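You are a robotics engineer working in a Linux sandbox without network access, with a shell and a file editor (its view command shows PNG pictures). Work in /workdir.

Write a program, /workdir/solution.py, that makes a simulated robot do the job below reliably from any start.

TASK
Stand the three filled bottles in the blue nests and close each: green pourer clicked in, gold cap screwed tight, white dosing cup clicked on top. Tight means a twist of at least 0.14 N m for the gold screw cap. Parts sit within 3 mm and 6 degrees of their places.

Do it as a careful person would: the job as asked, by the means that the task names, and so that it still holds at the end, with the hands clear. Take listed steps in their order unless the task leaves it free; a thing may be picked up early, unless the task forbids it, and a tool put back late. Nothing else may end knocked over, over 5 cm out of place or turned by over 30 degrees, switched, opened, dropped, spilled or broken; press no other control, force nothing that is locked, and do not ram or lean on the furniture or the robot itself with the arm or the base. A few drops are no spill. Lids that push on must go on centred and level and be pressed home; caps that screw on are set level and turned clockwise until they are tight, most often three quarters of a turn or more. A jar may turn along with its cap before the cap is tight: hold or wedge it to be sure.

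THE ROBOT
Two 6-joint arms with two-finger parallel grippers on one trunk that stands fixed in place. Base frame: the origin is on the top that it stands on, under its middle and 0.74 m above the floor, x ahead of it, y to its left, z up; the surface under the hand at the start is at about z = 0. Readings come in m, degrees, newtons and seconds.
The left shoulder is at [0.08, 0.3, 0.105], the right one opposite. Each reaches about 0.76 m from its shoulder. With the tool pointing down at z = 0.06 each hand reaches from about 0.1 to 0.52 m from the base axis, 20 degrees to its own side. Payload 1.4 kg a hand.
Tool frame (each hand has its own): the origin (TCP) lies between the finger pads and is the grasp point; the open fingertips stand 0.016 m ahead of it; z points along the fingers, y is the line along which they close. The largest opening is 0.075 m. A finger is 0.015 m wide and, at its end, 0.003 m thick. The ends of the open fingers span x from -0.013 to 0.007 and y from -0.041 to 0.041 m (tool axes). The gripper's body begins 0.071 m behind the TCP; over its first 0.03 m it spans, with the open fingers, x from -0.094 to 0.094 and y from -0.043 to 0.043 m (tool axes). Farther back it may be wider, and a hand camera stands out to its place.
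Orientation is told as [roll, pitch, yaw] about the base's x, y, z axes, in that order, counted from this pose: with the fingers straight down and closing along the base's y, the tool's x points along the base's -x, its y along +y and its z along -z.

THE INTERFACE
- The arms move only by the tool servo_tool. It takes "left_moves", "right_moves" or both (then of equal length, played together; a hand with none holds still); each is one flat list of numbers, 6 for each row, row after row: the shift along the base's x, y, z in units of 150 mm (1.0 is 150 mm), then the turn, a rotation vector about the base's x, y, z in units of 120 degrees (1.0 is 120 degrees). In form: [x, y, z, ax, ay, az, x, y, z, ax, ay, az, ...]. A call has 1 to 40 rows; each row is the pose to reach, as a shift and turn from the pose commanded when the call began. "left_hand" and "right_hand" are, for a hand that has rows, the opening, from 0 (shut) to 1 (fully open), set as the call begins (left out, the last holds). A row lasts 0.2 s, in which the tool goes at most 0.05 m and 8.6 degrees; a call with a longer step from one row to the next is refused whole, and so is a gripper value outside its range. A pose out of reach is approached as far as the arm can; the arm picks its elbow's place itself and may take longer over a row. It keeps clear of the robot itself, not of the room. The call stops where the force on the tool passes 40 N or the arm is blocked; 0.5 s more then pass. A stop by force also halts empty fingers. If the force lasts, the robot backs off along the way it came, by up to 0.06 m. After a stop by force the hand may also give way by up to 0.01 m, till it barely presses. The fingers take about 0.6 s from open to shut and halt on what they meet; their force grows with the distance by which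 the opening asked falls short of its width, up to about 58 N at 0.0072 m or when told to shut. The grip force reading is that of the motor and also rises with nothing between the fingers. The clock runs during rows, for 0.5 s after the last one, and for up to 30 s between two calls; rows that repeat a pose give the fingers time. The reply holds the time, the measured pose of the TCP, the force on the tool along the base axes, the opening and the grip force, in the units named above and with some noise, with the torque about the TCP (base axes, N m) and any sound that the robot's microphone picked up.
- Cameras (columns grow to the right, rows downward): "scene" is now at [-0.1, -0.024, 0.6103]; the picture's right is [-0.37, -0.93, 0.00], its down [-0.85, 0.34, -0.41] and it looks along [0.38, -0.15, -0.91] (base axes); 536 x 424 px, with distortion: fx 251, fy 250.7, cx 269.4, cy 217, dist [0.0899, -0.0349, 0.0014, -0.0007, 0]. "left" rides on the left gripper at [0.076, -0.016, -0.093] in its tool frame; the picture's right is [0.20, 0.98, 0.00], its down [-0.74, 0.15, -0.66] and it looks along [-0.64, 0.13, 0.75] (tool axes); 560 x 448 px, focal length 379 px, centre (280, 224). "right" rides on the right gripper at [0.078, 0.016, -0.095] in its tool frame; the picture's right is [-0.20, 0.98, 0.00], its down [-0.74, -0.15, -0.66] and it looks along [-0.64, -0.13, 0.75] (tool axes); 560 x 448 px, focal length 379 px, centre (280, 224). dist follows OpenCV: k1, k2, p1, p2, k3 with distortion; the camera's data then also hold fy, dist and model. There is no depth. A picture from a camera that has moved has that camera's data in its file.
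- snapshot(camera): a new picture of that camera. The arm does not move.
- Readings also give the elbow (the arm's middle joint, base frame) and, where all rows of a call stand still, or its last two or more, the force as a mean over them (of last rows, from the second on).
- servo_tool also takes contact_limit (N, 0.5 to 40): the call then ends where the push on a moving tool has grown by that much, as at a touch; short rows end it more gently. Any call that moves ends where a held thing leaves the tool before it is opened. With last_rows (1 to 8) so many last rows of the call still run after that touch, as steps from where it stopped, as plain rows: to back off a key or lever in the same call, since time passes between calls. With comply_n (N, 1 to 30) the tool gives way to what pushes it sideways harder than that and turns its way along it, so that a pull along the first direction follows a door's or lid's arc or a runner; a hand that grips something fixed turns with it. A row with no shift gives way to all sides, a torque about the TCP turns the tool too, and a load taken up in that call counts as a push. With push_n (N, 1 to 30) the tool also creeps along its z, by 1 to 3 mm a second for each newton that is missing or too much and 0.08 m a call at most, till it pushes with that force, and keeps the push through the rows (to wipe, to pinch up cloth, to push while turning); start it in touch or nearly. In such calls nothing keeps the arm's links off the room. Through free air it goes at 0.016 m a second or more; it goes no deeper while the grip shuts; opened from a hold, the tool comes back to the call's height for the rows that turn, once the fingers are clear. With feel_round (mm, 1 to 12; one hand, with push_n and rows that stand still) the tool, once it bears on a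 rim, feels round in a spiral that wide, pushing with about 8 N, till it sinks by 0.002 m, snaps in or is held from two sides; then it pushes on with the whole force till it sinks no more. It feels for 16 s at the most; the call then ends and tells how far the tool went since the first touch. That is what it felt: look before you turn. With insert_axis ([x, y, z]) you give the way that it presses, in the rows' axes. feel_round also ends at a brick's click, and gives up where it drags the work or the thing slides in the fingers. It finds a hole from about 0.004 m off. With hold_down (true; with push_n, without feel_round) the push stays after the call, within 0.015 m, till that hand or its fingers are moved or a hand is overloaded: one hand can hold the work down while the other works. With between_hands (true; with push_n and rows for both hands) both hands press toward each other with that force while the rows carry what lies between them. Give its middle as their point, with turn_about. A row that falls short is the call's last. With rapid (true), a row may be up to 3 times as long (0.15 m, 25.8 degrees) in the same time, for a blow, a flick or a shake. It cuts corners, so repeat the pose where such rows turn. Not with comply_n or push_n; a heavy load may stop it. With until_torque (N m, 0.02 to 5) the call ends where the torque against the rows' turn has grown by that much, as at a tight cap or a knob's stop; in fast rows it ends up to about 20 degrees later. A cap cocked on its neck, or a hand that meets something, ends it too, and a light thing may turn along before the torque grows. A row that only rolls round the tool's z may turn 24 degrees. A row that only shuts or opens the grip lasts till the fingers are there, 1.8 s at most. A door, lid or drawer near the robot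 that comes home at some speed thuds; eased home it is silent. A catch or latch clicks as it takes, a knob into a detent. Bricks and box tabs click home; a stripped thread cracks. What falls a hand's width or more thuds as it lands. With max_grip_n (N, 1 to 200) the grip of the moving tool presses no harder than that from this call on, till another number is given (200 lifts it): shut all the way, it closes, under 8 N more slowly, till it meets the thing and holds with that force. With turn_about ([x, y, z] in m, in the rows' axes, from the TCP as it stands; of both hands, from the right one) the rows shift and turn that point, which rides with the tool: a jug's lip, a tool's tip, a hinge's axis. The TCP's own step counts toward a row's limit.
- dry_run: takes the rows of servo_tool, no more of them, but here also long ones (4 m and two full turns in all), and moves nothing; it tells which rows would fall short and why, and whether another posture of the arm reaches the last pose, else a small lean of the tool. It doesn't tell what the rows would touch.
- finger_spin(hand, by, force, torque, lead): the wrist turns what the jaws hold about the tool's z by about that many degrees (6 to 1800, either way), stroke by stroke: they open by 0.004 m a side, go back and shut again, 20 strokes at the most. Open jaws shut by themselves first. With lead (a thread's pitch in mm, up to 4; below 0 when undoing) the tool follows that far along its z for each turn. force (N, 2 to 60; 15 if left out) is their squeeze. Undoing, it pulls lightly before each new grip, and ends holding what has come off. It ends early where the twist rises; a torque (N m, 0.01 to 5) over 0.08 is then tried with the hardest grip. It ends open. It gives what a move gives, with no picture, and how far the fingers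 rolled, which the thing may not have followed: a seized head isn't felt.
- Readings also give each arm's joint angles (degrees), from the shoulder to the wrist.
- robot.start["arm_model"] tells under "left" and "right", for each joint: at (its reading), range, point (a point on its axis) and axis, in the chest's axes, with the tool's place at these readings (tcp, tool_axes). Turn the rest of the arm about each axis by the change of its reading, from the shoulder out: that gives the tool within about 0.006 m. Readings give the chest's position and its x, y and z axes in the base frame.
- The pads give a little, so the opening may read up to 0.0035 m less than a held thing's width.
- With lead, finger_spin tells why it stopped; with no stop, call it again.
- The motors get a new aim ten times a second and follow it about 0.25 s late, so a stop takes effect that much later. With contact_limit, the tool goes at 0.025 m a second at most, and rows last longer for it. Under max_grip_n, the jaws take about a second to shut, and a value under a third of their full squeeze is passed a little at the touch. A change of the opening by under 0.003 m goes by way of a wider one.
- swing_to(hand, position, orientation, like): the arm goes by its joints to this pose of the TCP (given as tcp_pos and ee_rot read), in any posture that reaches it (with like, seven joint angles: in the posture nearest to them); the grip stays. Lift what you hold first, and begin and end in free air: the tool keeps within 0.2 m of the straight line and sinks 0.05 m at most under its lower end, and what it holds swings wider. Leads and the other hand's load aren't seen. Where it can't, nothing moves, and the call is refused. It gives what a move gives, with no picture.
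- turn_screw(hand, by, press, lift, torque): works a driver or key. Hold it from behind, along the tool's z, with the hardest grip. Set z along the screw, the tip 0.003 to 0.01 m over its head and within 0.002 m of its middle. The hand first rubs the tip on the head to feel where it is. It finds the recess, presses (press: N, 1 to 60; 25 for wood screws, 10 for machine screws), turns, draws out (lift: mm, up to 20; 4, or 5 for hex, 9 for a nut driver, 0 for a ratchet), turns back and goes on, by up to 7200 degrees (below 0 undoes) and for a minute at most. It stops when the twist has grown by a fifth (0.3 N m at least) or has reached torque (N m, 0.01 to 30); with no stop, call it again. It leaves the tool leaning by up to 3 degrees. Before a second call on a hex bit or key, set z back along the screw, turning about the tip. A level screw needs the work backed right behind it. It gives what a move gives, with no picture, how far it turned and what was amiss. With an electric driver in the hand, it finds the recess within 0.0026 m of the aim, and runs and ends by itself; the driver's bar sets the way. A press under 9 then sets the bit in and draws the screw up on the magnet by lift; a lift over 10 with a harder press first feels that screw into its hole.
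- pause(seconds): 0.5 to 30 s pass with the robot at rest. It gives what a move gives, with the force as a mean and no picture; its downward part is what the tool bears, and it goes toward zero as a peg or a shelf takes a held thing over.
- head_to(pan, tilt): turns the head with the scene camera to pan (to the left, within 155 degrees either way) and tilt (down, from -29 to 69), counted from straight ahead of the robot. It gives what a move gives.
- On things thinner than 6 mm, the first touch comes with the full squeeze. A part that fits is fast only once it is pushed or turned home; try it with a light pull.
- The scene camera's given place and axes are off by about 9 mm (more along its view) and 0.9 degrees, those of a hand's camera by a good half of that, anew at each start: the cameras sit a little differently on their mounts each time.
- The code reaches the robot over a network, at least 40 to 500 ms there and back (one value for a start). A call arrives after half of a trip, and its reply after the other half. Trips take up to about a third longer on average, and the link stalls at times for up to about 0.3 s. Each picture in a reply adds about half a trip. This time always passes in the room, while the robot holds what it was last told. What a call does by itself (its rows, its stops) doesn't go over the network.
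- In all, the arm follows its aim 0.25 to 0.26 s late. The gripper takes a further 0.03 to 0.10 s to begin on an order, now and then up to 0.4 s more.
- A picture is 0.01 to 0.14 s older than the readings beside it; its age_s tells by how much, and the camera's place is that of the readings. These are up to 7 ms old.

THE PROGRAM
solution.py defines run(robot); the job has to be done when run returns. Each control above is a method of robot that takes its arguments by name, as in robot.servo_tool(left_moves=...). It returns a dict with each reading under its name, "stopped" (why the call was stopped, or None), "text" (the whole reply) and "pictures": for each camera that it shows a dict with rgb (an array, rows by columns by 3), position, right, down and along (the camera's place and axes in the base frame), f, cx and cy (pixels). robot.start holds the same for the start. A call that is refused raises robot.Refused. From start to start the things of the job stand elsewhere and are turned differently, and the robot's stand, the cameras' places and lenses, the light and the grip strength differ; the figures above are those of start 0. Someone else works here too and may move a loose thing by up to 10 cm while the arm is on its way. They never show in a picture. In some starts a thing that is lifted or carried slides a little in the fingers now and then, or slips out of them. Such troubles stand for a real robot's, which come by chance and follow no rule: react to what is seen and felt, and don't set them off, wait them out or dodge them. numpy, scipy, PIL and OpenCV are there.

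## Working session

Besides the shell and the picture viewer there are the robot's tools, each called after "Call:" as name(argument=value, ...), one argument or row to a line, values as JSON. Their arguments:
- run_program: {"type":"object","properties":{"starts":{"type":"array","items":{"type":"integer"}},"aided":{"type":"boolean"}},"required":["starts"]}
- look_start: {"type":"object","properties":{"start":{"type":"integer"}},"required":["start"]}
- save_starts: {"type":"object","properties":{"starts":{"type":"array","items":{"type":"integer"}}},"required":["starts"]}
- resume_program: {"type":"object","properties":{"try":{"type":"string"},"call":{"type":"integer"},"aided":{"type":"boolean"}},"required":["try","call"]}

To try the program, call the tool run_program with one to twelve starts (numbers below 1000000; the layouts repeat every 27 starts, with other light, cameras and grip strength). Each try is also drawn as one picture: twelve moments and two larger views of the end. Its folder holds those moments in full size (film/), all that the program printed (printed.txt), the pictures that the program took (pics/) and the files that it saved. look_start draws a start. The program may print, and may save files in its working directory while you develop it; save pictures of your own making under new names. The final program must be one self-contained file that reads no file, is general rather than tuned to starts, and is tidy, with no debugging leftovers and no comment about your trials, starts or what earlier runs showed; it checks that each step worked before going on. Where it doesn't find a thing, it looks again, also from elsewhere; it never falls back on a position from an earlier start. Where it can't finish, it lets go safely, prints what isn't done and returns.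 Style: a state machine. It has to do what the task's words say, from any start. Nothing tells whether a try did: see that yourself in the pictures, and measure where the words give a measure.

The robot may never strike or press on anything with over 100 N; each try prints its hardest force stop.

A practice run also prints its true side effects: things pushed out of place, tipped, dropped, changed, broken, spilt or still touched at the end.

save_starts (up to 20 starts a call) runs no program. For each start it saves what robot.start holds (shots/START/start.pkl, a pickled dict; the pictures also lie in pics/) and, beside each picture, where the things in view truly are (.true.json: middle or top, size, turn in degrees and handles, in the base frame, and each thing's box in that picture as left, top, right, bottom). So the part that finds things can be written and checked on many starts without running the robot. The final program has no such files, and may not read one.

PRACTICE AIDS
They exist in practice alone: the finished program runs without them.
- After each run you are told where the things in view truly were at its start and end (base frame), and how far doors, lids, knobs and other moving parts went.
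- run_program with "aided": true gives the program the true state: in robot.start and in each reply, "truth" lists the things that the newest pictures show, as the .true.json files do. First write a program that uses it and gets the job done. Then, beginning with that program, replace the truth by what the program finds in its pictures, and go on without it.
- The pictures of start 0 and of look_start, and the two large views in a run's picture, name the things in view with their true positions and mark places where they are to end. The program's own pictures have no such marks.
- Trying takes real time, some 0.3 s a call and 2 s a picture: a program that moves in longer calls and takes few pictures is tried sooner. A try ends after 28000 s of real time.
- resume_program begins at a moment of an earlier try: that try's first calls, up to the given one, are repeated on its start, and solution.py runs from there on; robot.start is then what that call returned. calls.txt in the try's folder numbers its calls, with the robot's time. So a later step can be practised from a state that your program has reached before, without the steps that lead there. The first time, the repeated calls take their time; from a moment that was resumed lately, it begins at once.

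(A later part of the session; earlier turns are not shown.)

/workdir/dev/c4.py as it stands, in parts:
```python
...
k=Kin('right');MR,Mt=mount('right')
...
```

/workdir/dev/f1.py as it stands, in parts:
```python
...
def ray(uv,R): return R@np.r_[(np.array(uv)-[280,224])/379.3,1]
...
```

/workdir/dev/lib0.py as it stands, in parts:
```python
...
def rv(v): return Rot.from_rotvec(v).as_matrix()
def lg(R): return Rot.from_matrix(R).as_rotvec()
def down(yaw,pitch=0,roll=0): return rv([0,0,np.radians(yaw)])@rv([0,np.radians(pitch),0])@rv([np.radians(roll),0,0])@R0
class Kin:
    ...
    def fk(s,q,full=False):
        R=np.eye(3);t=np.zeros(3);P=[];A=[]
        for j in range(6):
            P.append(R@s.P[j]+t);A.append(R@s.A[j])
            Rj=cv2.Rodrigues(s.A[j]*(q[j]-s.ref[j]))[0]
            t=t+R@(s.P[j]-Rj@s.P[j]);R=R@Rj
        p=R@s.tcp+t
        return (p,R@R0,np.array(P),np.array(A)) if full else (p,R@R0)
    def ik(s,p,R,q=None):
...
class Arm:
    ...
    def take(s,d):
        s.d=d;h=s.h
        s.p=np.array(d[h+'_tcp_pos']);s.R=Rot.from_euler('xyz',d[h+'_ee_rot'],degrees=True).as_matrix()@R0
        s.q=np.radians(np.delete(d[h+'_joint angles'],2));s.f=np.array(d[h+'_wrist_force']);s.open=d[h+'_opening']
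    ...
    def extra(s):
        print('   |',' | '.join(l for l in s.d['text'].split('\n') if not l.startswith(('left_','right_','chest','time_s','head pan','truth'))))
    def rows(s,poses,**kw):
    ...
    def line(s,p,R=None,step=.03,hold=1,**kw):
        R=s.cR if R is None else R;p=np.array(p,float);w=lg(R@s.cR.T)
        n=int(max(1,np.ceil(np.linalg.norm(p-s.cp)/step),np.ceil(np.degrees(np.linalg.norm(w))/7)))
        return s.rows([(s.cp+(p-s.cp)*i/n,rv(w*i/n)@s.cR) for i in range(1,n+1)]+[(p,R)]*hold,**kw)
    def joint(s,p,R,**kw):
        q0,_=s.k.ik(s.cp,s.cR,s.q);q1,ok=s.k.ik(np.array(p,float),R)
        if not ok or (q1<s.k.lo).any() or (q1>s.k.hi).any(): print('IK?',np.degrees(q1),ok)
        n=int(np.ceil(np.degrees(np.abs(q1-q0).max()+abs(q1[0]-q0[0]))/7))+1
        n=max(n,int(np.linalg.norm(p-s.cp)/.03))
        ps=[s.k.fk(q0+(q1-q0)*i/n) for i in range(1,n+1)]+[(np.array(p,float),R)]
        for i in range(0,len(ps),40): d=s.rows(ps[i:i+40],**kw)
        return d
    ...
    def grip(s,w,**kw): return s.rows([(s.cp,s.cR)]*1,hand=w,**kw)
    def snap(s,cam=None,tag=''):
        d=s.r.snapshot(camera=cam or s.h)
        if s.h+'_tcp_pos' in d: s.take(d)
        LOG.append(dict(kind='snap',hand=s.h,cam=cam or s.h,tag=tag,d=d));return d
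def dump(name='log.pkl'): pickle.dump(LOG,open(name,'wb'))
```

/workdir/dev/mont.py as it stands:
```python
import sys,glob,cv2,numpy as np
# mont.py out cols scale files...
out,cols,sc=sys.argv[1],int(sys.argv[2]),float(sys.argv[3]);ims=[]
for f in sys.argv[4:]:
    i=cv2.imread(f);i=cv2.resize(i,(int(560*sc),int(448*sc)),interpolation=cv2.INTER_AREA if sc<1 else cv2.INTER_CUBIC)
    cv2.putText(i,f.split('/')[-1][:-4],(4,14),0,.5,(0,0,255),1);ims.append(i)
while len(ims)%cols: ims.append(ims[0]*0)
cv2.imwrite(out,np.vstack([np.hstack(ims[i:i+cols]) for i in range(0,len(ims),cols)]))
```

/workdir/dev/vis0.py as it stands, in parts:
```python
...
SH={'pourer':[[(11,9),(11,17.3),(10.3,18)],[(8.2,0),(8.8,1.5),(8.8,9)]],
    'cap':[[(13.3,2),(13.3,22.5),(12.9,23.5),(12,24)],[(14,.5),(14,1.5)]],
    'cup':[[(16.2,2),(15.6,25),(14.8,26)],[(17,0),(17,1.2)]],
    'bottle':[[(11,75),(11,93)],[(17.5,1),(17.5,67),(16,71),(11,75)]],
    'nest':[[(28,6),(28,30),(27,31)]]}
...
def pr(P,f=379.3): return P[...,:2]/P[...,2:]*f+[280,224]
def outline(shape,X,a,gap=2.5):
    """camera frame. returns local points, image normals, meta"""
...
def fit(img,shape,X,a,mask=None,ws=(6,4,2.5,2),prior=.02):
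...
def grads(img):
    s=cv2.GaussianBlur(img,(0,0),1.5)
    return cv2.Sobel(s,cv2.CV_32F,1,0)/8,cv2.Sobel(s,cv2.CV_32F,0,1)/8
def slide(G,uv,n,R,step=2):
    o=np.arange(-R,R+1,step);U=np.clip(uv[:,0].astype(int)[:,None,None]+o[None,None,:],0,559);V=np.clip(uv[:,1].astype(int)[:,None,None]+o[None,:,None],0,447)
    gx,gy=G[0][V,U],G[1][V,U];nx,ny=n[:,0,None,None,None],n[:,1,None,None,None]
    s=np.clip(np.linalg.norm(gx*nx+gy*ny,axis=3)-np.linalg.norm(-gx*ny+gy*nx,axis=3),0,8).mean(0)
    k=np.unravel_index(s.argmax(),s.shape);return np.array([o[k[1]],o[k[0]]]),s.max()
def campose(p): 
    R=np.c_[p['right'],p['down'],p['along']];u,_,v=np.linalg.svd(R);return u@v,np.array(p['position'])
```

View /workdir/dev/m0.png

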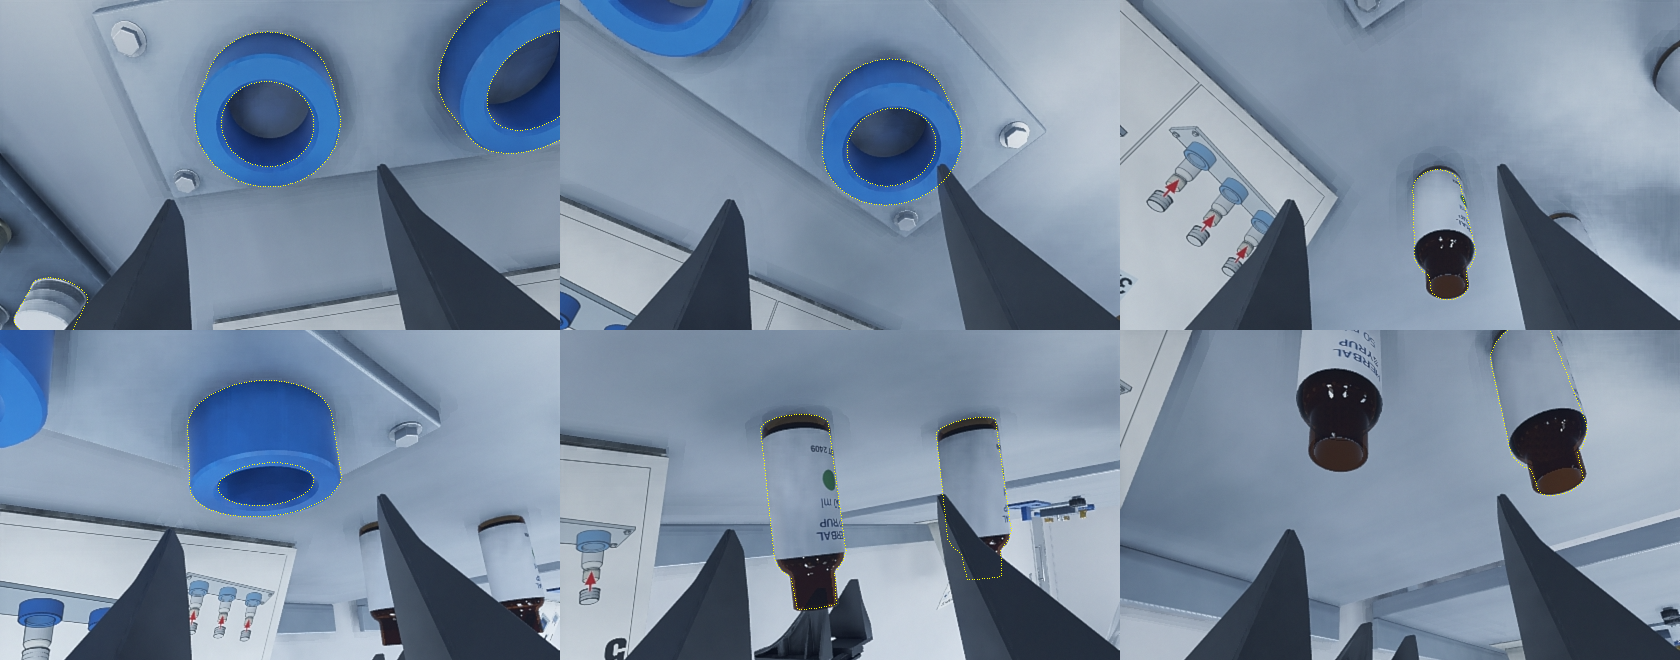

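```bash
cd /workdir
cat > dev/lib1.py <<'EOF'
from vis0 import *
from f1 import tip,ray
SH.update({'pourer':[[(10.6,8.7),(10.4,17.4),(10,17.7)],[(7.8,0),(8.75,1.5),(8.8,9)]],'cap':[[(13.7,2),(13.8,22.7),(12.8,23.4)],[(13.5,1),(14.2,2.5)]],'cup':[[(17.55,2),(16.9,24.5),(16,25.4)],[(18,.2),(17,1.2)]],
 'nest':[[(28.1,6.8),(28.1,31.6),(27.6,32.2)]],'bottle':[[(10.4,75),(10.2,92.5)],[(17.3,1.4),(17.7,66.6),(16.1,71.4),(11.5,75.9)]],'neck':[[(10.4,75),(10.2,92.5)],[(17.7,62),(17.7,66.6),(16.1,71.4),(11.5,75.9)]]})
th,MR,Mt=pickle.load(open('/workdir/dev/th0.pkl','rb'))
CR=rv(th[6:9])@MR
ra,rb=ray((169.9,199.25),CR),ray((382.5,164.),CR);l=np.linalg.lstsq(np.c_[-ra,rb],[0,.0775,0],rcond=None)[0]
Ct=np.array([.0067,0,.016])-(ra*l[0]+rb*l[1])/2
FING=np.array([(6.7,0,16),(6.7,3,16),(-4,0,16),(8.2,7,-12),(8,22.5,-48.7),(8,22.5,-70),(9,0,-70),(-52,0,-70)])*1e-3
class CArm(Arm):
    def cam(s,q):
        p,T=s.k.fk(q+th[:6]+np.r_[0,th[12]*np.sin(q[1]),th[13]*np.sin(q[1]+q[2]),th[14]*np.sin(q[1]+q[2]+q[3]),0,0]);return T@CR,p+T@(Mt+th[9:12])
    def true(s,q=None):
        if q is None:q=s.k.ik(s.p,s.R,s.q)[0]
        R,t=s.cam(q);T=R@CR.T;return t-T@Ct,T
    def read_for(s,p,R):
        a,B=np.array(p,float),R
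        for i in range(3):
            q,ok=s.k.ik(a,B);t,T=s.true(q);a=a+p-t;B=R@T.T@B
        return a,B
    def rows(s,poses,**kw):
        d=Arm.rows(s,poses,**kw)
        if d['stopped'] or 'out of reach' in d['text'] or 'push_n' in kw: s.sync();s.extra()
        return d
    def sync(s): s.cp,s.cR=s.p.copy(),s.R.copy()
    def goj(s,p,R,**kw): return s.joint(*s.read_for(p,R),**kw)
    def gol(s,p,R,**kw): return s.line(*s.read_for(p,R),**kw)
    def fine(s,p,R,n=4,tol=.0005):
        for i in range(n):
            t,T=s.true();e=p-t;w=lg(R@T.T);print('   fine',(e*1e3).round(1),np.degrees(w).round(1))
            if np.abs(e[:2]).max()<tol and abs(e[2])<3*tol:break
            s.line(s.cp+e,rv(w)@s.cR)
    def tshow(s,tag=''):
        t,T=s.true();d=s.d;h=s.h;print(f"{tag} true={(t*1e3).round(1)} z={T[:,2].round(3)} c-p={((s.cp-s.p)*1e3).round(1)} F={s.f} T={d[h+'_wrist_torque']} op={s.open} g={d[h+'_gripper_force']} stop={d['stopped']}",flush=True)
    def view(s):
        d=s.snap();p=d['pictures'][s.h];R,t=campose(p);T=R@MR.T;q,_=s.k.ik(t-T@Mt,T,s.q);R,t=s.cam(q)
        mask=np.zeros((448,560),np.uint8)
        for g in (1,-1):
            P=((FING+[0,s.open/2,0])*[1,g,1]-Ct)@CR;cv2.fillConvexPoly(mask,cv2.convexHull(pr(P).astype(np.int32)),1)
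        return dict(R=R,t=t,img=p['rgb'].astype(np.float32),mask=cv2.dilate(mask,np.ones((7,7),np.uint8)),tool=s.true(q),truth=d.get('truth'))
def locate(v,kind,X,axis=(0,0,1),R=24,tag=''):
    a=v['R'].T@np.array(axis,float);Xc=v['R'].T@(np.array(X)-v['t']);L,n,m,F=outline(SH[kind],Xc,a);off,sc=slide(grads(v['img']),pr(Xc+L@F.T),n,R);Xc=Xc+np.r_[off*Xc[2]/379.3,0]
    f=fit(v['img'],SH[kind],Xc,a,v['mask']);W=v['R']@f['X']+v['t'];mid=W+np.array(axis)*SH[kind][0][-1][1]*.7e-3;r=mid-v['t'];P=W+r*(X[2]-W[2])/r[2]
    print('  locate',tag,kind,'size',(W*1e3).round(1),'plane',(P*1e3).round(1),'q',round(f['q'],2),'in tool',(v['tool'][1].T@(W-v['tool'][0])*1e3).round(1));return P,W
def truth(v,word):
    t=v['truth'];t=t['things'] if isinstance(t,dict) else t
    print('  truth',[(x['centre'],x['yaw'],x['tilt']) for x in t if word in x['name']])
EOF
cat > dev/e3.py <<'EOF'
import sys;sys.path.insert(0,'/workdir/dev')
from lib1 import *
def run(robot):
    print(Ct,Mt+th[9:12])
    a=CArm(robot,'right');a.line(a.cp+[0,0,.02])
    N=np.array([.1965,-.2018,0]);RN=down(36,-15)
    a.goj(N+[0,0,.11],RN);a.tshow()
    for ax in range(3):
      o=[]
      for st in [1]*4+[-1]*5:
        p=a.p.copy();a.line(a.cp+np.eye(3)[ax]*st*.0007,hold=0);o.append((a.cp-a.p)*1e3)
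      print(np.array(o).T.round(1))
    for i in range(2): a.take(robot.pause(seconds=2));a.tshow('pause')
    v=a.view();N,_=locate(v,'nest',N)
    B=np.array([.254,.073,0]);R=down(62.5,-15)
    a.goj(B+[0,0,.125]-R[:,2]*.01,R);v=a.view();B,_=locate(v,'bottle',B)
    a.gol(B+[0,0,.058],R);a.fine(B+[0,0,.058],R);v=a.view();locate(v,'bottle',B);a.tshow()
    a.grip(0,max_grip_n=30);a.grip(0);a.tshow('gripped');v=a.view();locate(v,'bottle',B);truth(v,'bottle')
    a.gol(B+[0,0,.11],R);a.tshow('lift');v=a.view();t,T=v['tool'];_,W=locate(v,'bottle',t-[0,0,.058]);truth(v,'bottle')
    a.goj(N+[0,0,.058+.045],RN);a.fine(N+[0,0,.058+.040],RN);v=a.view();t,T=v['tool'];_,W=locate(v,'bottle',t-[0,0,.058]);locate(v,'nest',N);truth(v,'bottle')
    a.snap('scene')
    for i in range(8):
        a.line(a.cp-[0,0,.005],step=.005);a.tshow('down');a.extra()
    v=a.view();truth(v,'bottle')
    dump()
EOF
cp dev/e3.py solution.py
```

```text
(no output)
```

Call:
run_program(
  starts=[0],
  aided=true,
)

```text
start 0: the program ran to its end; ended at 64 s after 61 calls; force stops 0; side effects: cl bottle0 is still touched; picture: runs/007_start0/film.png
truly, at the start (base frame, m): filled amber bottle middle [0.254, 0.073, 0.047], turned -89.0 degrees; filled amber bottle middle [0.192, 0.159, 0.047], turned -102.0 degrees; filled amber bottle middle [0.096, 0.071, 0.047], turned -64.0 degrees; green pourer middle [0.178, -0.485, 0.013], turned -173.0 degrees; gold screw cap middle [0.244, -0.477, 0.016], turned -173.0 degrees; white dosing cup middle [0.309, -0.469, 0.017], turned -173.0 degrees; green pourer middle [0.186, -0.55, 0.013], turned -173.0 degrees; gold screw cap middle [0.252, -0.543, 0.016], turned -173.0 degrees; white dosing cup middle [0.317,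 -0.535, 0.017], turned -173.0 degrees; green pourer middle [0.194, -0.616, 0.013], turned -173.0 degrees; gold screw cap middle [0.26, -0.608, 0.016], turned -173.0 degrees; white dosing cup middle [0.325, -0.6, 0.017], turned -173.0 degrees; grey closure tray middle [0.252, -0.543, 0.006], turned -83.0 degrees
truly, at the end (base frame, m): filled amber bottle middle [0.194, -0.2, 0.061], turned -115.0 degrees; filled amber bottle middle [0.192, 0.159, 0.047], turned -102.0 degrees; filled amber bottle middle [0.096, 0.071, 0.047], turned -64.0 degrees; green pourer middle [0.178, -0.485, 0.013], turned -173.0 degrees; gold screw cap middle [0.244, -0.477, 0.016], turned -173.0 degrees; white dosing cup middle [0.309, -0.469, 0.017], turned -173.0 degrees; green pourer middle [0.186, -0.55, 0.013], turned -173.0 degrees; gold screw cap middle [0.252, -0.543, 0.016], turned -173.0 degrees; white dosing cup middle [0.317, -0.535, 0.017], turned -173.0 degrees; green pourer middle [0.194, -0.616, 0.013], turned -173.0 degrees; gold screw cap middle [0.26, -0.608, 0.016], turned -173.0 degrees; leaflet middle [0.437, -0.156, 0.133], turned -84.0 degrees; grey closure tray middle [0.252, -0.543, 0.006], turned -83.0 degrees
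ints allow a turn about the tool's z of: [130.0, -130.0]
down true=[ 197.9 -201.2   84.1] z=[ 0.209  0.154 -0.966] c-p=[1.9 1.4 0.4] F=[ 0.1  0.2 -0.6] T=[-0.02, 0.02, -0.05] op=0.034 g=28.0 stop=None
   | right joints allow a turn about the tool's z of: [130.0, -130.0]
down true=[ 198.2 -200.8   79.7] z=[ 0.212  0.156 -0.965] c-p=[ 1.7  1.  -0.2] F=[ 0.3  0.1 -1.3] T=[0.0, 0.08, -0.06] op=0.034 g=27.3 stop=None
   | right joints allow a turn about the tool's z of: [130.0, 0.0]
down true=[ 198.  -200.6   74. ] z=[ 0.212  0.154 -0.965] c-p=[1.9 0.9 0.5] F=[-0.2 -0.3  0.4] T=[-0.05, 0.03, -0.02] op=0.034 g=28.1 stop=None
   | right joints allow a turn about the tool's z of: [130.0, 0.0]
   | right hand out of reach, approached as far as the arm can: row 2 (row 2: the arm would meet the robot's body; short by 0.003 m and 0.0 degrees) | right joints allow a turn about the tool's z of: [130.0, 0.0]
down true=[ 197.4 -201.2   72.1] z=[ 0.209  0.152 -0.966] c-p=[0. 0. 0.] F=[ 0.6  0.3 -1.1] T=[-0.01, 0.02, -0.03] op=0.034 g=27.7 stop=None
   | right hand out of reach, approached as far as the arm can: row 2 (row 2: the arm would meet the robot's body; short by 0.003 m and 0.0 degrees) | right joints allow a turn about the tool's z of: [130.0, 0.0]
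   | right hand out of reach, approached as far as the arm can: row 2 (row 2: the arm would meet the robot's body; short by 0.005 m and 0.0 degrees) | right joints allow a turn about the tool's z of: [130.0, 0.0]
down true=[ 197.4 -201.2   72. ] z=[ 0.209  0.152 -0.966] c-p=[0. 0. 0.] F=[0.  0.5 0.4] T=[0.02, 0.04, 0.0] op=0.034 g=27.9 stop=None
   | right hand out of reach, approached as far as the arm can: row 2 (row 2: the arm would meet the robot's body; short by 0.005 m and 0.0 degrees) | right joints allow a turn about the tool's z of: [130.0, 0.0]
   | right hand out of reach, approached as far as the arm can: row 2 (row 2: the arm would meet the robot's body; short by 0.005 m and 0.0 degrees) | right joints allow a turn about the tool's z of: [130.0, 0.0]
down true=[ 197.4 -201.2   72. ] z=[ 0.209  0.152 -0.966] c-p=[0. 0. 0.] F=[0.4 0.3 0.2] T=[0.04, 0.01, -0.03] op=0.034 g=27.8 stop=None
   | right hand out of reach, approached as far as the arm can: row 2 (row 2: the arm would meet the robot's body; short by 0.005 m and 0.0 degrees) | right joints allow a turn about the tool's z of: [130.0, 0.0]
  truth [([0.194, -0.2, 0.061], -115.0, 0), ([0.192, 0.159, 0.047], -102.0, 0), ([0.096, 0.071, 0.047], -64.0, 0)]
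```

```bash
cd /workdir; cut -c1-210 runs/007_start0/printed.txt | grep -v '^   |' | head -48; cd runs/007_start0/pics; python3 ../../../dev/mont.py /workdir/dev/m0.png 3 .9 $(ls *.png | sed -n '5,6p;8,11p')
```

```text
[ 0.0824  0.0169 -0.0961] [ 0.0831  0.0162 -0.0973]
 true=[ 197.5 -202.3  109. ] z=[ 0.205  0.151 -0.967] c-p=[-1.   0.5  1. ] F=[ 0.3  0.9 -1.2] T=[0.04, -0.04, 0.01] op=0.0749 g=0.2 stop=None
[[-0.2  0.4  1.1  1.4  1.1  0.2 -0.2 -0.5 -0.7]
 [ 0.3  0.4  0.4  0.8  0.4  0.5  0.3 -0.   0.1]
 [ 1.2  1.1  1.1  1.1  1.1  1.1  0.8  0.5 -0. ]]
[[ 0.1  0.3  0.9  0.9  0.9  0.5 -0.  -0.  -0.5]
 [-0.   0.3 -0.4  0.3 -0.4 -0.6 -0.4 -0.9 -0.9]
 [ 0.1 -0.   0.1  0.1  0.1  0.1  0.2  0.2 -0.1]]
[[-0.8 -0.2 -0.6 -0.3 -0.3 -0.7 -0.1 -0.2  0.4]
 [-0.6 -0.4 -0.5 -0.9 -0.9 -0.4 -0.7 -0.6 -0. ]
 [ 0.6  1.3  1.   1.   0.3 -0.4 -0.7 -1.4 -0.4]]
pause true=[ 195.4 -202.5  109.6] z=[ 0.205  0.151 -0.967] c-p=[ 0.4 -0.  -0.3] F=[0.3 2.  0.7] T=[0.02, 0.02, 0.03] op=0.0749 g=0.1 stop=None
pause true=[ 195.4 -202.5  109.6] z=[ 0.205  0.151 -0.967] c-p=[ 0.4 -0.  -0.3] F=[0.5 0.  0.2] T=[0.01, -0.01, 0.0] op=0.0749 g=0.1 stop=None
  locate  nest size [ 196.5 -201.8   -0.3] plane [ 196.4 -201.9    0. ] q 0.82 in tool [ 27.1  -0.1 106.7]
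  locate  bottle size [257.5  72.4  -1.3] plane [256.8  71.6   0. ] q 0.48 in tool [ 31.2  -2.4 133.4]
   fine [ 1.2 -0.3 -3.1] [-0.5  0.3  0.2]
   fine [0.1 0.  2.3] [ 0.3  0.1 -0.2]
   fine [-0.3  0.2  2.2] [ 0.1 -0.2 -0.1]
   fine [-0.4 -0.7 -0.3] [ 0.  -0.1 -0.1]
  locate  bottle size [259.3  72.6   0.4] plane [259.7  73.1   0. ] q 0.42 in tool [13.7 -2.  55.8]
 true=[256.7  72.3  57.8] z=[ 0.117  0.228 -0.967] c-p=[ 0.8 -1.4  1.2] F=[-0.3  1.5 -0.3] T=[-0.02, -0.03, 0.0] op=0.0749 g=0.0 stop=None
gripped true=[257.1  72.   57.3] z=[ 0.117  0.228 -0.967] c-p=[ 0.4 -1.1  1.7] F=[-0.6 -0.8 -0.1] T=[0.04, -0.02, 0.0] op=0.034 g=27.9 stop=None
  locate  bottle size [259.5  73.    0.3] plane [259.8  73.4   0. ] q 0.38 in tool [13.  -1.7 56. ]
  truth [([0.254, 0.073, 0.047], -89.0, 0), ([0.192, 0.159, 0.047], -102.0, 0), ([0.096, 0.071, 0.047], -64.0, 0)]
lift true=[257.5  70.1 103.6] z=[ 0.113  0.215 -0.97 ] c-p=[-0.6  1.6  6.3] F=[1.4 4.  0.3] T=[-0.01, 0.01, 0.01] op=0.034 g=27.7 stop=None
  locate  bottle size [259.5  70.4  46.5] plane [260.3  71.5  45.6] q 0.37 in tool [12.9 -1.6 55.7]
  truth [([0.253, 0.072, 0.092], -89.0, 1), ([0.192, 0.159, 0.047], -102.0, 0), ([0.096, 0.071, 0.047], -64.0, 0)]
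   fine [-0.1 -0.1 -5.5] [ 0.4 -0.4 -0.3]
   fine [1.7 1.2 0.7] [ 0.2 -0.1 -0.2]
   fine [0.6 0.9 0.5] [-0.2 -0.   0.3]
   fine [1.1 0.  0.7] [-0.2 -0.   0.2]
  locate  bottle size [ 199.4 -201.9   39.9] plane [ 200.2 -201.5   39.4] q 0.37 in tool [13.  -1.7 56. ]
  locate  nest size [ 196.7 -201.7   -0.4] plane [ 196.5 -201.8    0. ] q 0.76 in tool [25.3 -0.  94.4]
  truth [([0.193, -0.201, 0.087], -115.0, 0), ([0.192, 0.159, 0.047], -102.0, 0), ([0.096, 0.071, 0.047], -64.0, 0)]
down true=[ 197.5 -200.9   94.4] z=[ 0.212  0.155 -0.965] c-p=[2.3 1.1 0.1] F=[-0.1  0.  -1.3] T=[0.0, 0.04, 0.01] op=0.034 g=27.9 stop=None
down true=[ 197.9 -200.3   90.1] z=[ 0.212  0.156 -0.965] c-p=[ 1.9  0.5 -0.6] F=[ 0.  -0.7 -2.2] T=[0.0, 0.04, -0.02] op=0.034 g=28.3 stop=None
down true=[ 197.9 -201.2   84.1] z=[ 0.209  0.154 -0.966] c-p=[1.9 1.4 0.4] F=[ 0.1  0.2 -0.6] T=[-0.02, 0.02, -0.05] op=0.034 g=28.0 stop=None
down true=[ 198.2 -200.8   79.7] z=[ 0.212  0.156 -0.965] c-p=[ 1.7  1.  -0.2] F=[ 0.3  0.1 -1.3] T=[0.0, 0.08, -0.06] op=0.034 g=27.3 stop=None
down true=[ 198.  -200.6   74. ] z=[ 0.212  0.154 -0.965] c-p=[1.9 0.9 0.5] F=[-0.2 -0.3  0.4] T=[-0.05, 0.03, -0.02] op=0.034 g=28.1 stop=None
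down true=[ 197.4 -201.2   72.1] z=[ 0.209  0.152 -0.966] c-p=[0. 0. 0.] F=[ 0.6  0.3 -1.1] T=[-0.01, 0.02, -0.03] op=0.034 g=27.7 stop=None
down true=[ 197.4 -201.2   72. ] z=[ 0.209  0.152 -0.966] c-p=[0. 0. 0.] F=[0.  0.5 0.4] T=[0.02, 0.04, 0.0] op=0.034 g=27.9 stop=None
down true=[ 197.4 -201.2   72. ] z=[ 0.209  0.152 -0.966] c-p=[0. 0. 0.] F=[0.4 0.3 0.2] T=[0.04, 0.01, -0.03] op=0.034 g=27.8 stop=None
  truth [([0.194, -0.2, 0.061], -115.0, 0), ([0.192, 0.159, 0.047], -102.0, 0), ([0.096, 0.071, 0.047], -64.0, 0)]
```

View /workdir/dev/m0.png

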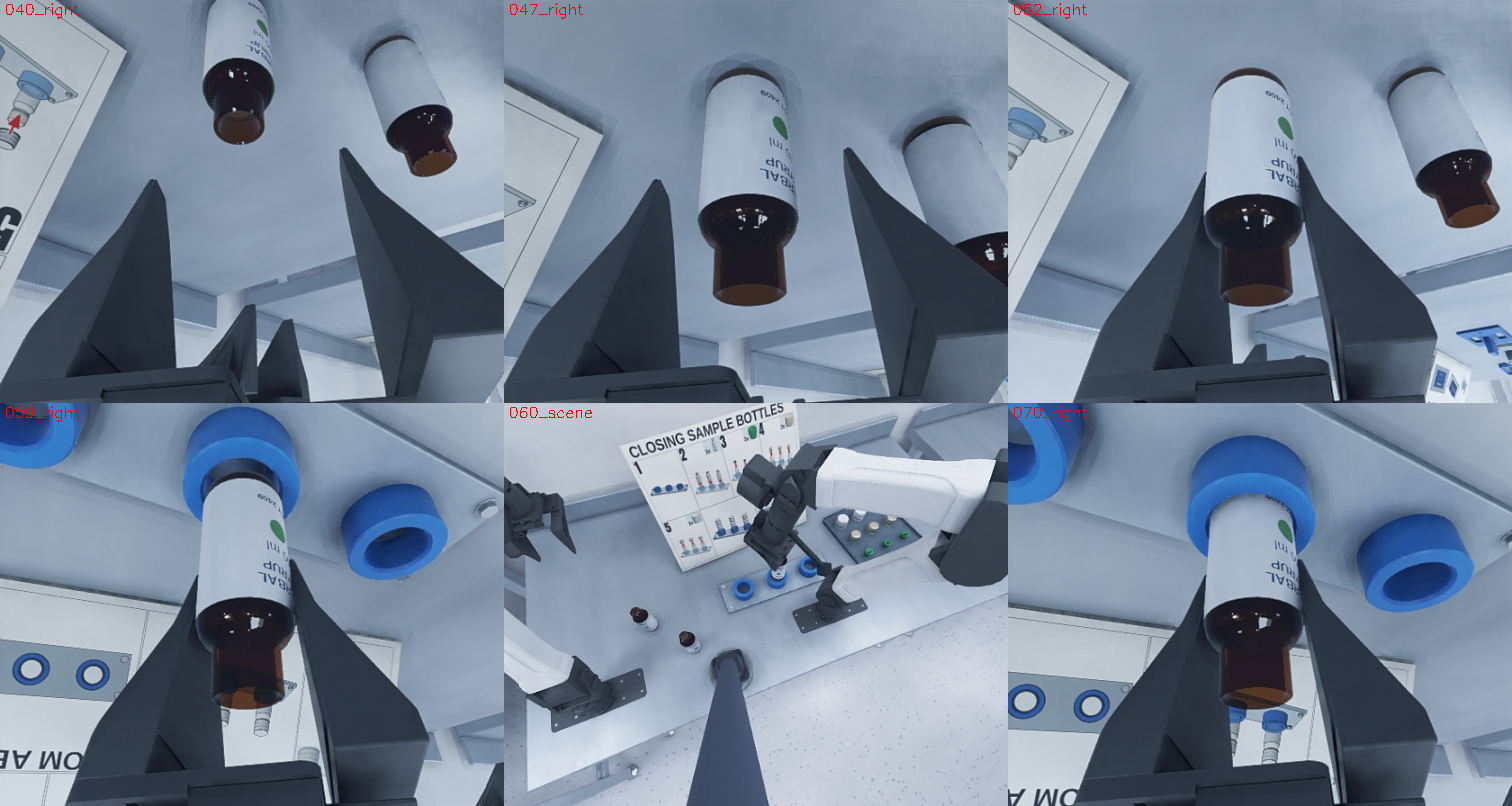

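```bash
cd /workdir; cat > dev/d1.py <<'EOF'
import sys;sys.path.insert(0,'/workdir/dev')
from lib1 import *
class R_: start=pickle.load(open('shots/0/start.pkl','rb'))
a=CArm(R_,'right');ims=[]
for e in pickle.load(open('runs/007_start0/log.pkl','rb')):
    if e['kind']=='move': a.take(e['d']);continue
    if e['cam']!='right':continue
    a.snap=lambda:e['d'];v=a.view();ims.append(v)
o=[]
for v in ims[1:4]:
    ax=v['R'][2];Xc=v['R'].T@(np.array([.254,.073,0])-v['t'])
    im=cv2.resize(v['img'].astype(np.uint8),None,fx=3,fy=3,interpolation=cv2.INTER_CUBIC)
    L,n,m,F=outline(SH['bottle'],Xc,ax)
    for x in pr(Xc+L@F.T): cv2.circle(im,(int(x[0]*3),int(x[1]*3)),1,(255,255,0),-1)
    f=fit(v['img'],SH['bottle'],Xc,ax,v['mask']);print(v['R']@f['X']+v['t'],f['q'])
    for x in pr(f['X']+f['L']@f['F'].T): cv2.circle(im,(int(x[0]*3),int(x[1]*3)),1,(255,0,0),-1)
    o.append(im[:1080,600:1080])
cv2.imwrite('dev/m0.png',np.hstack(o)[...,::-1])
EOF
python3 dev/d1.py
```

```text
[0.2553 0.0701 0.0015] 0.44642857142857145
[0.2552 0.0719 0.0005] 0.20930232558139536
[0.2551 0.0718 0.001 ] 0.18604651162790697
```

View /workdir/dev/m0.png

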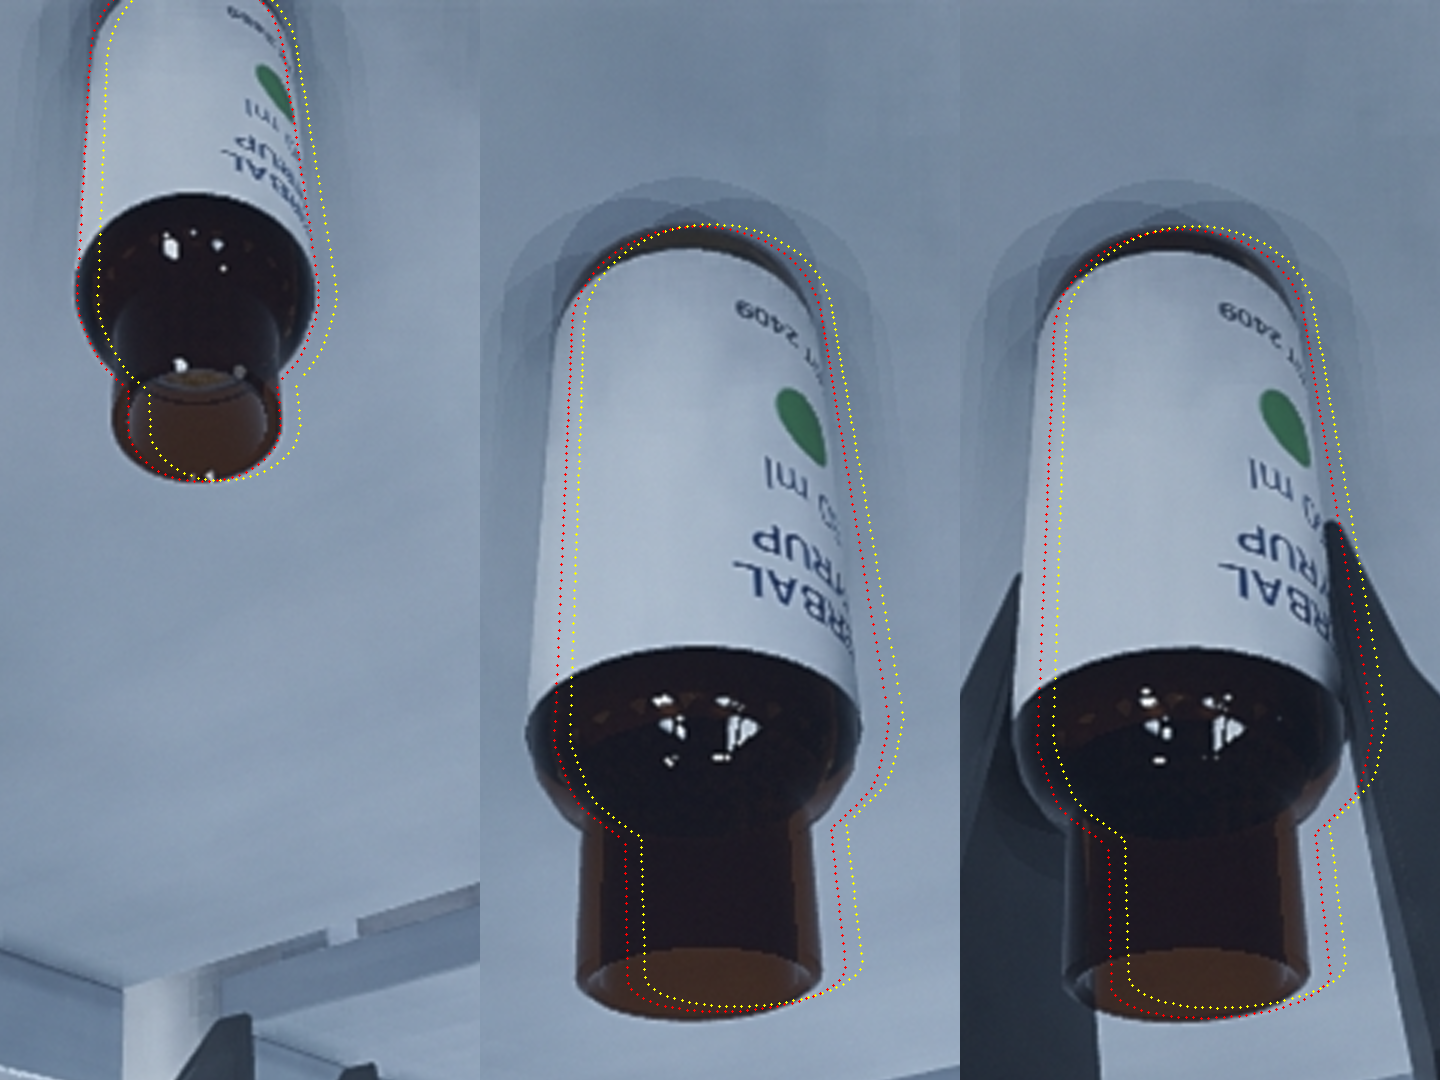

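```bash
cd /workdir; cat > dev/d2.py <<'EOF'
import sys;sys.path.insert(0,'/workdir/dev')
from lib1 import *
from scipy.optimize import least_squares
class R_: start=pickle.load(open('shots/0/start.pkl','rb'))
a=CArm(R_,'right');V=[]
for run in ('007','006'):
 for e in pickle.load(open(f'runs/{run}_start0/log.pkl','rb')):
    if e['kind']=='move': a.take(e['d']);continue
    if e['cam']!='right' or (run=='006' and (e['tag']!='side' or a.d['time_s']<66)):continue
    a.snap=lambda:e['d'];v=a.view();t=e['d']['truth'];t=t['things'] if isinstance(t,dict) else t
    for b in t:
        if 'bottle' in b['name'] and b['centre'][2]<.05:
            X=v['R'].T@(np.array(b['centre'][:2]+[0])-v['t'])
            if X[2]>0 and (np.abs(pr(X+v['R'][2]*.07)-[280,224])<[250,200]).all(): V.append(dict(v,X=X,a=v['R'][2],X0=X))
sh=[np.array([(11.4,75),(11.4,92.7)]),np.array([(16.5,0),(17.5,1.5),(17.5,65),(16.8,68.5),(15,72),(11.5,75.5)])];d0=np.r_[sh[0].ravel(),sh[1].ravel()];d=d0.copy()
un=lambda d:[d[:4].reshape(-1,2),d[4:].reshape(-1,2)]
def pts(sh,m):
    Ls=[np.vstack([np.c_[CS*r,np.full(64,z)] for r,z in p])*1e-3 for p in sh];off=np.r_[0,np.cumsum([len(l) for l in Ls])];L=np.vstack(Ls);o=off[m[:,0].astype(int)]
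    return L[o+m[:,1].astype(int)]*(1-m[:,3:])+L[o+m[:,2].astype(int)]*m[:,3:]
for it in range(5):
    for v in V:
        if it==0:
            L,n,m,F=outline(un(d),v['X'],v['a']);off,s=slide(grads(v['img']),pr(v['X']+L@F.T),n,24);v['X']=v['X']+np.r_[off*(v['X'][2]-.02)/379.3,0]
        v['f']=fit(v['img'],un(d),v['X'],v['a'],v['mask'],ws=(6,4,3,3));v['X']=v['f']['X']
    G=[v for v in V if v['f']['q']>.4]
    def f(z):
        o=[(z[:16]-d0)*np.r_[[1,1,1,1],[1,1,10,1,10,1],np.ones(6)]]
        for i,v in enumerate(G):
            x=z[16+6*i:22+6*i];b=v['f'];o.append(x[3:]/.007)
            o.append(((pr(b['X']+x[:3]+pts(un(z[:16]),b['m'])@(rv(x[3:])@b['F']).T)-b['e'])*b['n']).sum(1)*np.sqrt(b['W']))
        return np.concatenate(o)
    s=least_squares(f,np.r_[d,np.zeros(6*len(G))],loss='soft_l1',f_scale=.5,x_scale='jac',max_nfev=15);d=s.x[:16]
    for i,v in enumerate(G): v['a']=rv(s.x[19+6*i:22+6*i])@v['a']
    print(d.round(2),[round(v['f']['q'],2) for v in V])
for v in V:print((v['R']@v['X0']+v['t']).round(4),(v['R']@(v['X']-v['X0'])*1e3).round(1),(v['R']@v['a']).round(3),round(v['f']['q'],2))
EOF
time python3 dev/d2.py
```

```text
[11.5  75.02 11.63 92.4  16.09 -0.05 17.45  1.73 17.62 65.28 16.93 68.53 15.15 72.   11.3  75.29] [np.float64(0.45), np.float64(0.46), np.float64(0.39), np.float64(0.32), np.float64(0.43), np.float64(0.49), np.float64(0.43), np.float64(0.36), np.float64(0.39), np.float64(0.37), np.float64(0.32), np.float64(0.52), np.float64(0.39)]
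[11.69 75.   11.63 92.36 16.02 -0.1  17.43  1.81 17.74 65.4  16.98 68.56 15.19 72.02 11.24 75.18] [np.float64(0.55), np.float64(0.7), np.float64(0.46), np.float64(0.41), np.float64(0.75), np.float64(0.72), np.float64(0.5), np.float64(0.34), np.float64(0.37), np.float64(0.42), np.float64(0.36), np.float64(0.62), np.float64(0.37)]
[11.71 75.   11.56 92.21 16.05 -0.05 17.46  2.03 17.76 65.39 16.91 68.6  15.16 71.95 11.2  75.08] [np.float64(0.6), np.float64(0.8), np.float64(0.52), np.float64(0.44), np.float64(0.85), np.float64(0.81), np.float64(0.54), np.float64(0.33), np.float64(0.37), np.float64(0.45), np.float64(0.39), np.float64(0.63), np.float64(0.38)]
[11.63 75.02 11.45 92.01 16.02  0.02 17.48  2.4  17.71 65.38 16.8  68.69 15.12 71.8  11.15 74.98] [np.float64(0.65), np.float64(0.89), np.float64(0.58), np.float64(0.46), np.float64(0.92), np.float64(0.85), np.float64(0.54), np.float64(0.34), np.float64(0.36), np.float64(0.44), np.float64(0.42), np.float64(0.72), np.float64(0.31)]
[11.54 75.02 11.36 91.83 15.97  0.07 17.48  2.76 17.67 65.37 16.7  68.76 15.08 71.68 11.12 74.93] [np.float64(0.66), np.float64(0.98), np.float64(0.69), np.float64(0.48), np.float64(0.99), np.float64(0.89), np.float64(0.54), np.float64(0.33), np.float64(0.35), np.float64(0.51), np.float64(0.62), np.float64(0.76), np.float64(0.43)]
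[0.254 0.073 0.   ] [ 2.8 -0.9 -0.4] [ 0.    -0.017  1.   ] 0.66
[0.192 0.159 0.   ] [ 0.5 -4.2  3.2] [ 0.023 -0.007  1.   ] 0.98
[0.254 0.073 0.   ] [ 4.9 -0.4  0.9] [-0.011 -0.031  0.999] 0.69
[0.254 0.073 0.   ] [ 4.9 -0.2  0.7] [-0.007 -0.017  1.   ] 0.48
[0.192 0.159 0.   ] [ 2.2 -3.9  3.7] [ 0.022 -0.002  1.   ] 0.99
[0.254 0.073 0.   ] [ 0.9 -2.7  0.9] [ 0.02  -0.008  1.   ] 0.89
[0.192 0.159 0.   ] [ 1.4 -3.9  2.8] [ 0.022 -0.012  1.   ] 0.54
[0.255 0.082 0.   ] [ 3.4 -3.   0.6] [0. 0. 1.] 0.33
[0.192 0.159 0.   ] [ 4.  -3.   1.8] [0. 0. 1.] 0.35
[0.255 0.082 0.   ] [ 3.1 -2.6  0.4] [ 0.011 -0.012  1.   ] 0.51
[0.192 0.159 0.   ] [ 3.  -2.4  1.7] [ 0.017 -0.011  1.   ] 0.62
[0.255 0.082 0.   ] [ 4.1 -2.1  0.3] [ 0.    -0.019  1.   ] 0.76
[0.192 0.159 0.   ] [ 4.7  2.1 -1.6] [ 0.004 -0.004  1.   ] 0.43
real	0m2.695s
user	0m4.640s
sys	0m0.068s
```

```bash
cd /workdir; sed -i "s/'bottle':\[\[(10.4,75),(10.2,92.5)\],\[(17.3,1.4),(17.7,66.6),(16.1,71.4),(11.5,75.9)\]\],'neck':.*/'bottle':[[(11.5,75),(11.5,92.3)],[(16,0),(17.5,2.5),(17.65,65.4),(16.7,68.8),(15.1,71.8),(11.2,75)]],'neck':[[(11.5,75),(11.5,92.3)],[(17.6,60),(17.65,65.4),(16.7,68.8),(15.1,71.8),(11.2,75)]]})/" dev/lib1.py
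sed -i "s/if not l.startswith(('left_','right_','chest','time_s','head pan','truth'))/if not l.startswith(('left_','right_','chest','time_s','head pan','truth','right joints','left joints'))/; s/^        print('   |',\(.*\))$/        x=\1\n        if x: print('   |',x)/" dev/lib0.py
cat > dev/e4.py <<'EOF'
import sys;sys.path.insert(0,'/workdir/dev')
from lib1 import *
def pick(a,kind,X,R,h,look,force,op):
    a.goj(X+[0,0,look],R,hand=op);v=a.view();X,_=locate(v,kind,X)
    a.gol(X+[0,0,h+.012],R);v=a.view();X,_=locate(v,kind,X)
    a.gol(X+[0,0,h],R);a.fine(X+[0,0,h],R,2)
    a.grip(0,max_grip_n=force);a.grip(0);a.tshow('gripped')
    a.gol(X+[0,0,.125],R);v=a.view();t,T=v['tool'];_,W=locate(v,kind,t-[0,0,h]);return T.T@(W-t)
def run(robot):
    a=CArm(robot,'right');a.line(a.cp+[0,0,.02])
    N=np.array([.1965,-.2018,0]);RN=down(36)
    a.goj(N+[0,0,.11],RN);v=a.view();N,_=locate(v,'nest',N)
    o=pick(a,'bottle',np.array([.096,.071,0]),down(84),.058,.11,30,1)
    G=N+[0,0,.040]-RN@o;a.goj(G+[0,0,.02],RN);a.gol(G,RN);a.fine(G,RN);v=a.view();truth(v,'bottle')
    for i in range(8):
        a.line(a.cp-[0,0,.005],step=.005);a.tshow('down');a.extra()
    a.grip(.7);a.extra();a.line(a.cp+[0,0,.07]);v=a.view();truth(v,'bottle');B,_=locate(v,'bottle',N+[0,0,.006])
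    o=pick(a,'pourer',np.array([.178,-.485,.004]),down(-57),.027,.08,30,.5)
    G=B+[0,0,.097]-RN@o;a.goj(G+[0,0,.01],RN);a.gol(G,RN);a.fine(G,RN);v=a.view();truth(v,'pourer');locate(v,'bottle',B);a.snap('scene')
    for i in range(12):
        a.line(a.cp-[0,0,.002],step=.005);a.tshow('down');a.extra()
        if a.f[2]>25:break
    v=a.view();truth(v,'pourer');truth(v,'bottle')
    a.grip(.6);a.extra();a.line(a.cp+[0,0,.03]);v=a.view();truth(v,'pourer')
    dump()
EOF
cp dev/e4.py solution.py
```

```text
(no output)
```

Call:
run_program(
  starts=[0],
  aided=true,
)

```text
start 0: the program ran to its end; ended at 78 s after 63 calls; force stops 0; side effects: none; picture: runs/008_start0/film.png
truly, at the start (base frame, m): filled amber bottle middle [0.254, 0.073, 0.047], turned -89.0 degrees; filled amber bottle middle [0.192, 0.159, 0.047], turned -102.0 degrees; filled amber bottle middle [0.096, 0.071, 0.047], turned -64.0 degrees; green pourer middle [0.178, -0.485, 0.013], turned -173.0 degrees; gold screw cap middle [0.244, -0.477, 0.016], turned -173.0 degrees; white dosing cup middle [0.309, -0.469, 0.017], turned -173.0 degrees; green pourer middle [0.186, -0.55, 0.013], turned -173.0 degrees; gold screw cap middle [0.252, -0.543, 0.016], turned -173.0 degrees; white dosing cup middle [0.317, -0.535, 0.017], turned -173.0 degrees; green pourer middle [0.194, -0.616, 0.013], turned -173.0 degrees; gold screw cap middle [0.26, -0.608, 0.016], turned -173.0 degrees; white dosing cup middle [0.325, -0.6, 0.017], turned -173.0 degrees; grey closure tray middle [0.252, -0.543, 0.006], turned -83.0 degrees
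truly, at the end (base frame, m): filled amber bottle middle [0.254, 0.073, 0.047], turned -89.0 degrees; filled amber bottle middle [0.192, 0.159, 0.047], turned -102.0 degrees; filled amber bottle middle [0.267, -0.141, 0.021], turned -51.0 degrees; green pourer middle [0.202, -0.202, 0.018], turned -104.0 degrees; gold screw cap middle [0.259, -0.503, 0.016], turned -175.0 degrees; white dosing cup middle [0.309, -0.469, 0.017], turned -173.0 degrees; gold screw cap middle [0.252, -0.543, 0.016], turned -173.0 degrees; white dosing cup middle [0.317, -0.535, 0.017], turned -173.0 degrees; gold screw cap middle [0.26, -0.608, 0.016], turned -173.0 degrees; white dosing cup middle [0.325, -0.6, 0.017], turned -173.0 degrees; leaflet middle [0.437, -0.156, 0.133], turned -84.0 degrees; grey closure tray middle [0.252, -0.543, 0.006], turned -83.0 degrees
 0. ]
gripped true=[ 181.2 -484.9   29.1] z=[-0.001 -0.001 -1.   ] c-p=[ 0.4  0.3 -0.7] F=[-0.7  1.  -0.2] T=[0.02, 0.02, 0.01] op=0.0204 g=27.7 stop=None
  locate  pourer size [ 179.5 -483.9  101.2] plane [ 180.3 -486.1   98.1] q 0.52 in tool [ 1.4 -0.6 23.9]
   fine [1.3 0.7 0.3] [-0.1 -0.3  0.1]
   fine [ 0.7 -0.   0.7] [ 0.2  0.  -0.2]
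   fine [-0.1 -0.4  0.1] [ 0.1  0.1 -0.2]
  truth [([0.202, -0.196, 0.112], -80.0, 0)]
  locate  bottle size [ 202.1 -199.4    5.2] plane [ 201.7 -199.6    6. ] q 0.32 in tool [  3.8   0.9 121.6]
down true=[ 206.1 -197.6  126.3] z=[ 0.006  0.001 -1.   ] c-p=[ 0.8  0.1 -0.4] F=[-0.5 -0.1 -1.6] T=[0.0, -0.04, -0.03] op=0.0204 g=27.3 stop=None
down true=[ 206.5 -197.1  124.4] z=[ 0.007  0.003 -1.   ] c-p=[ 0.4 -0.4 -0.5] F=[-0.4  0.5  0.6] T=[-0.02, 0.02, -0.02] op=0.0204 g=27.9 stop=None
down true=[ 206.8 -196.9  122.5] z=[ 0.007  0.003 -1.   ] c-p=[ 0.1 -0.6 -0.6] F=[ 0.2 -0.1  0.8] T=[-0.04, 0.03, 0.02] op=0.0204 g=27.3 stop=None
down true=[ 206.2 -197.3  120.8] z=[ 0.005  0.002 -1.   ] c-p=[ 0.7 -0.2 -0.9] F=[-0.3  0.8 -0.4] T=[0.01, 0.0, 0.03] op=0.0204 g=27.9 stop=None
down true=[ 205.9 -197.7  118.3] z=[ 0.004  0.001 -1.   ] c-p=[ 1.   0.2 -0.4] F=[-0.3  0.2 -0.5] T=[-0.02, 0.03, -0.02] op=0.0204 g=27.1 stop=None
down true=[ 205.9 -196.9  116.6] z=[ 0.005  0.002 -1.   ] c-p=[ 1.  -0.6 -0.7] F=[ 0.1 -0.1 -0.3] T=[0.0, 0.04, -0.01] op=0.0204 g=27.6 stop=None
down true=[ 205.7 -197.   114.6] z=[ 0.004  0.001 -1.   ] c-p=[ 1.2 -0.5 -0.7] F=[ 0.8  0.2 -0.3] T=[0.0, 0.08, -0.05] op=0.0204 g=27.0 stop=None
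down true=[ 205.7 -197.3  112.5] z=[ 0.004  0.001 -1.   ] c-p=[ 1.2 -0.2 -0.6] F=[ 0.2 -0.2  1.6] T=[-0.05, 0.03, -0.02] op=0.0204 g=27.8 stop=None
down true=[ 205.  -197.3  110.2] z=[ 0.003  0.    -1.   ] c-p=[ 1.9 -0.2 -0.3] F=[ 0.8  0.8 -0.1] T=[0.0, 0.01, -0.01] op=0.0204 g=27.4 stop=None
down true=[ 206.2 -197.1  108.6] z=[ 0.007  0.003 -1.   ] c-p=[ 0.7 -0.4 -0.7] F=[0.8 0.5 0.8] T=[0.0, 0.03, 0.01] op=0.0204 g=27.7 stop=None
down true=[ 206.7 -197.1  107. ] z=[ 0.008  0.004 -1.   ] c-p=[ 0.2 -0.4 -1.1] F=[0.1 0.6 0.3] T=[0.02, 0.02, -0.03] op=0.0204 g=27.8 stop=None
down true=[ 206.  -197.2  105.6] z=[ 0.007  0.003 -1.   ] c-p=[ 0.9 -0.3 -1.7] F=[0.5 0.5 0.4] T=[-0.01, -0.01, 0.03] op=0.0204 g=27.3 stop=None
  truth [([0.203, -0.195, 0.091], -80.0, 1)]
  truth [([0.254, 0.073, 0.047], -89.0, 0), ([0.192, 0.159, 0.047], -102.0, 0), ([0.267, -0.141, 0.021], -51.0, 100)]
  truth [([0.202, -0.202, 0.018], -104.0, 79)]
```

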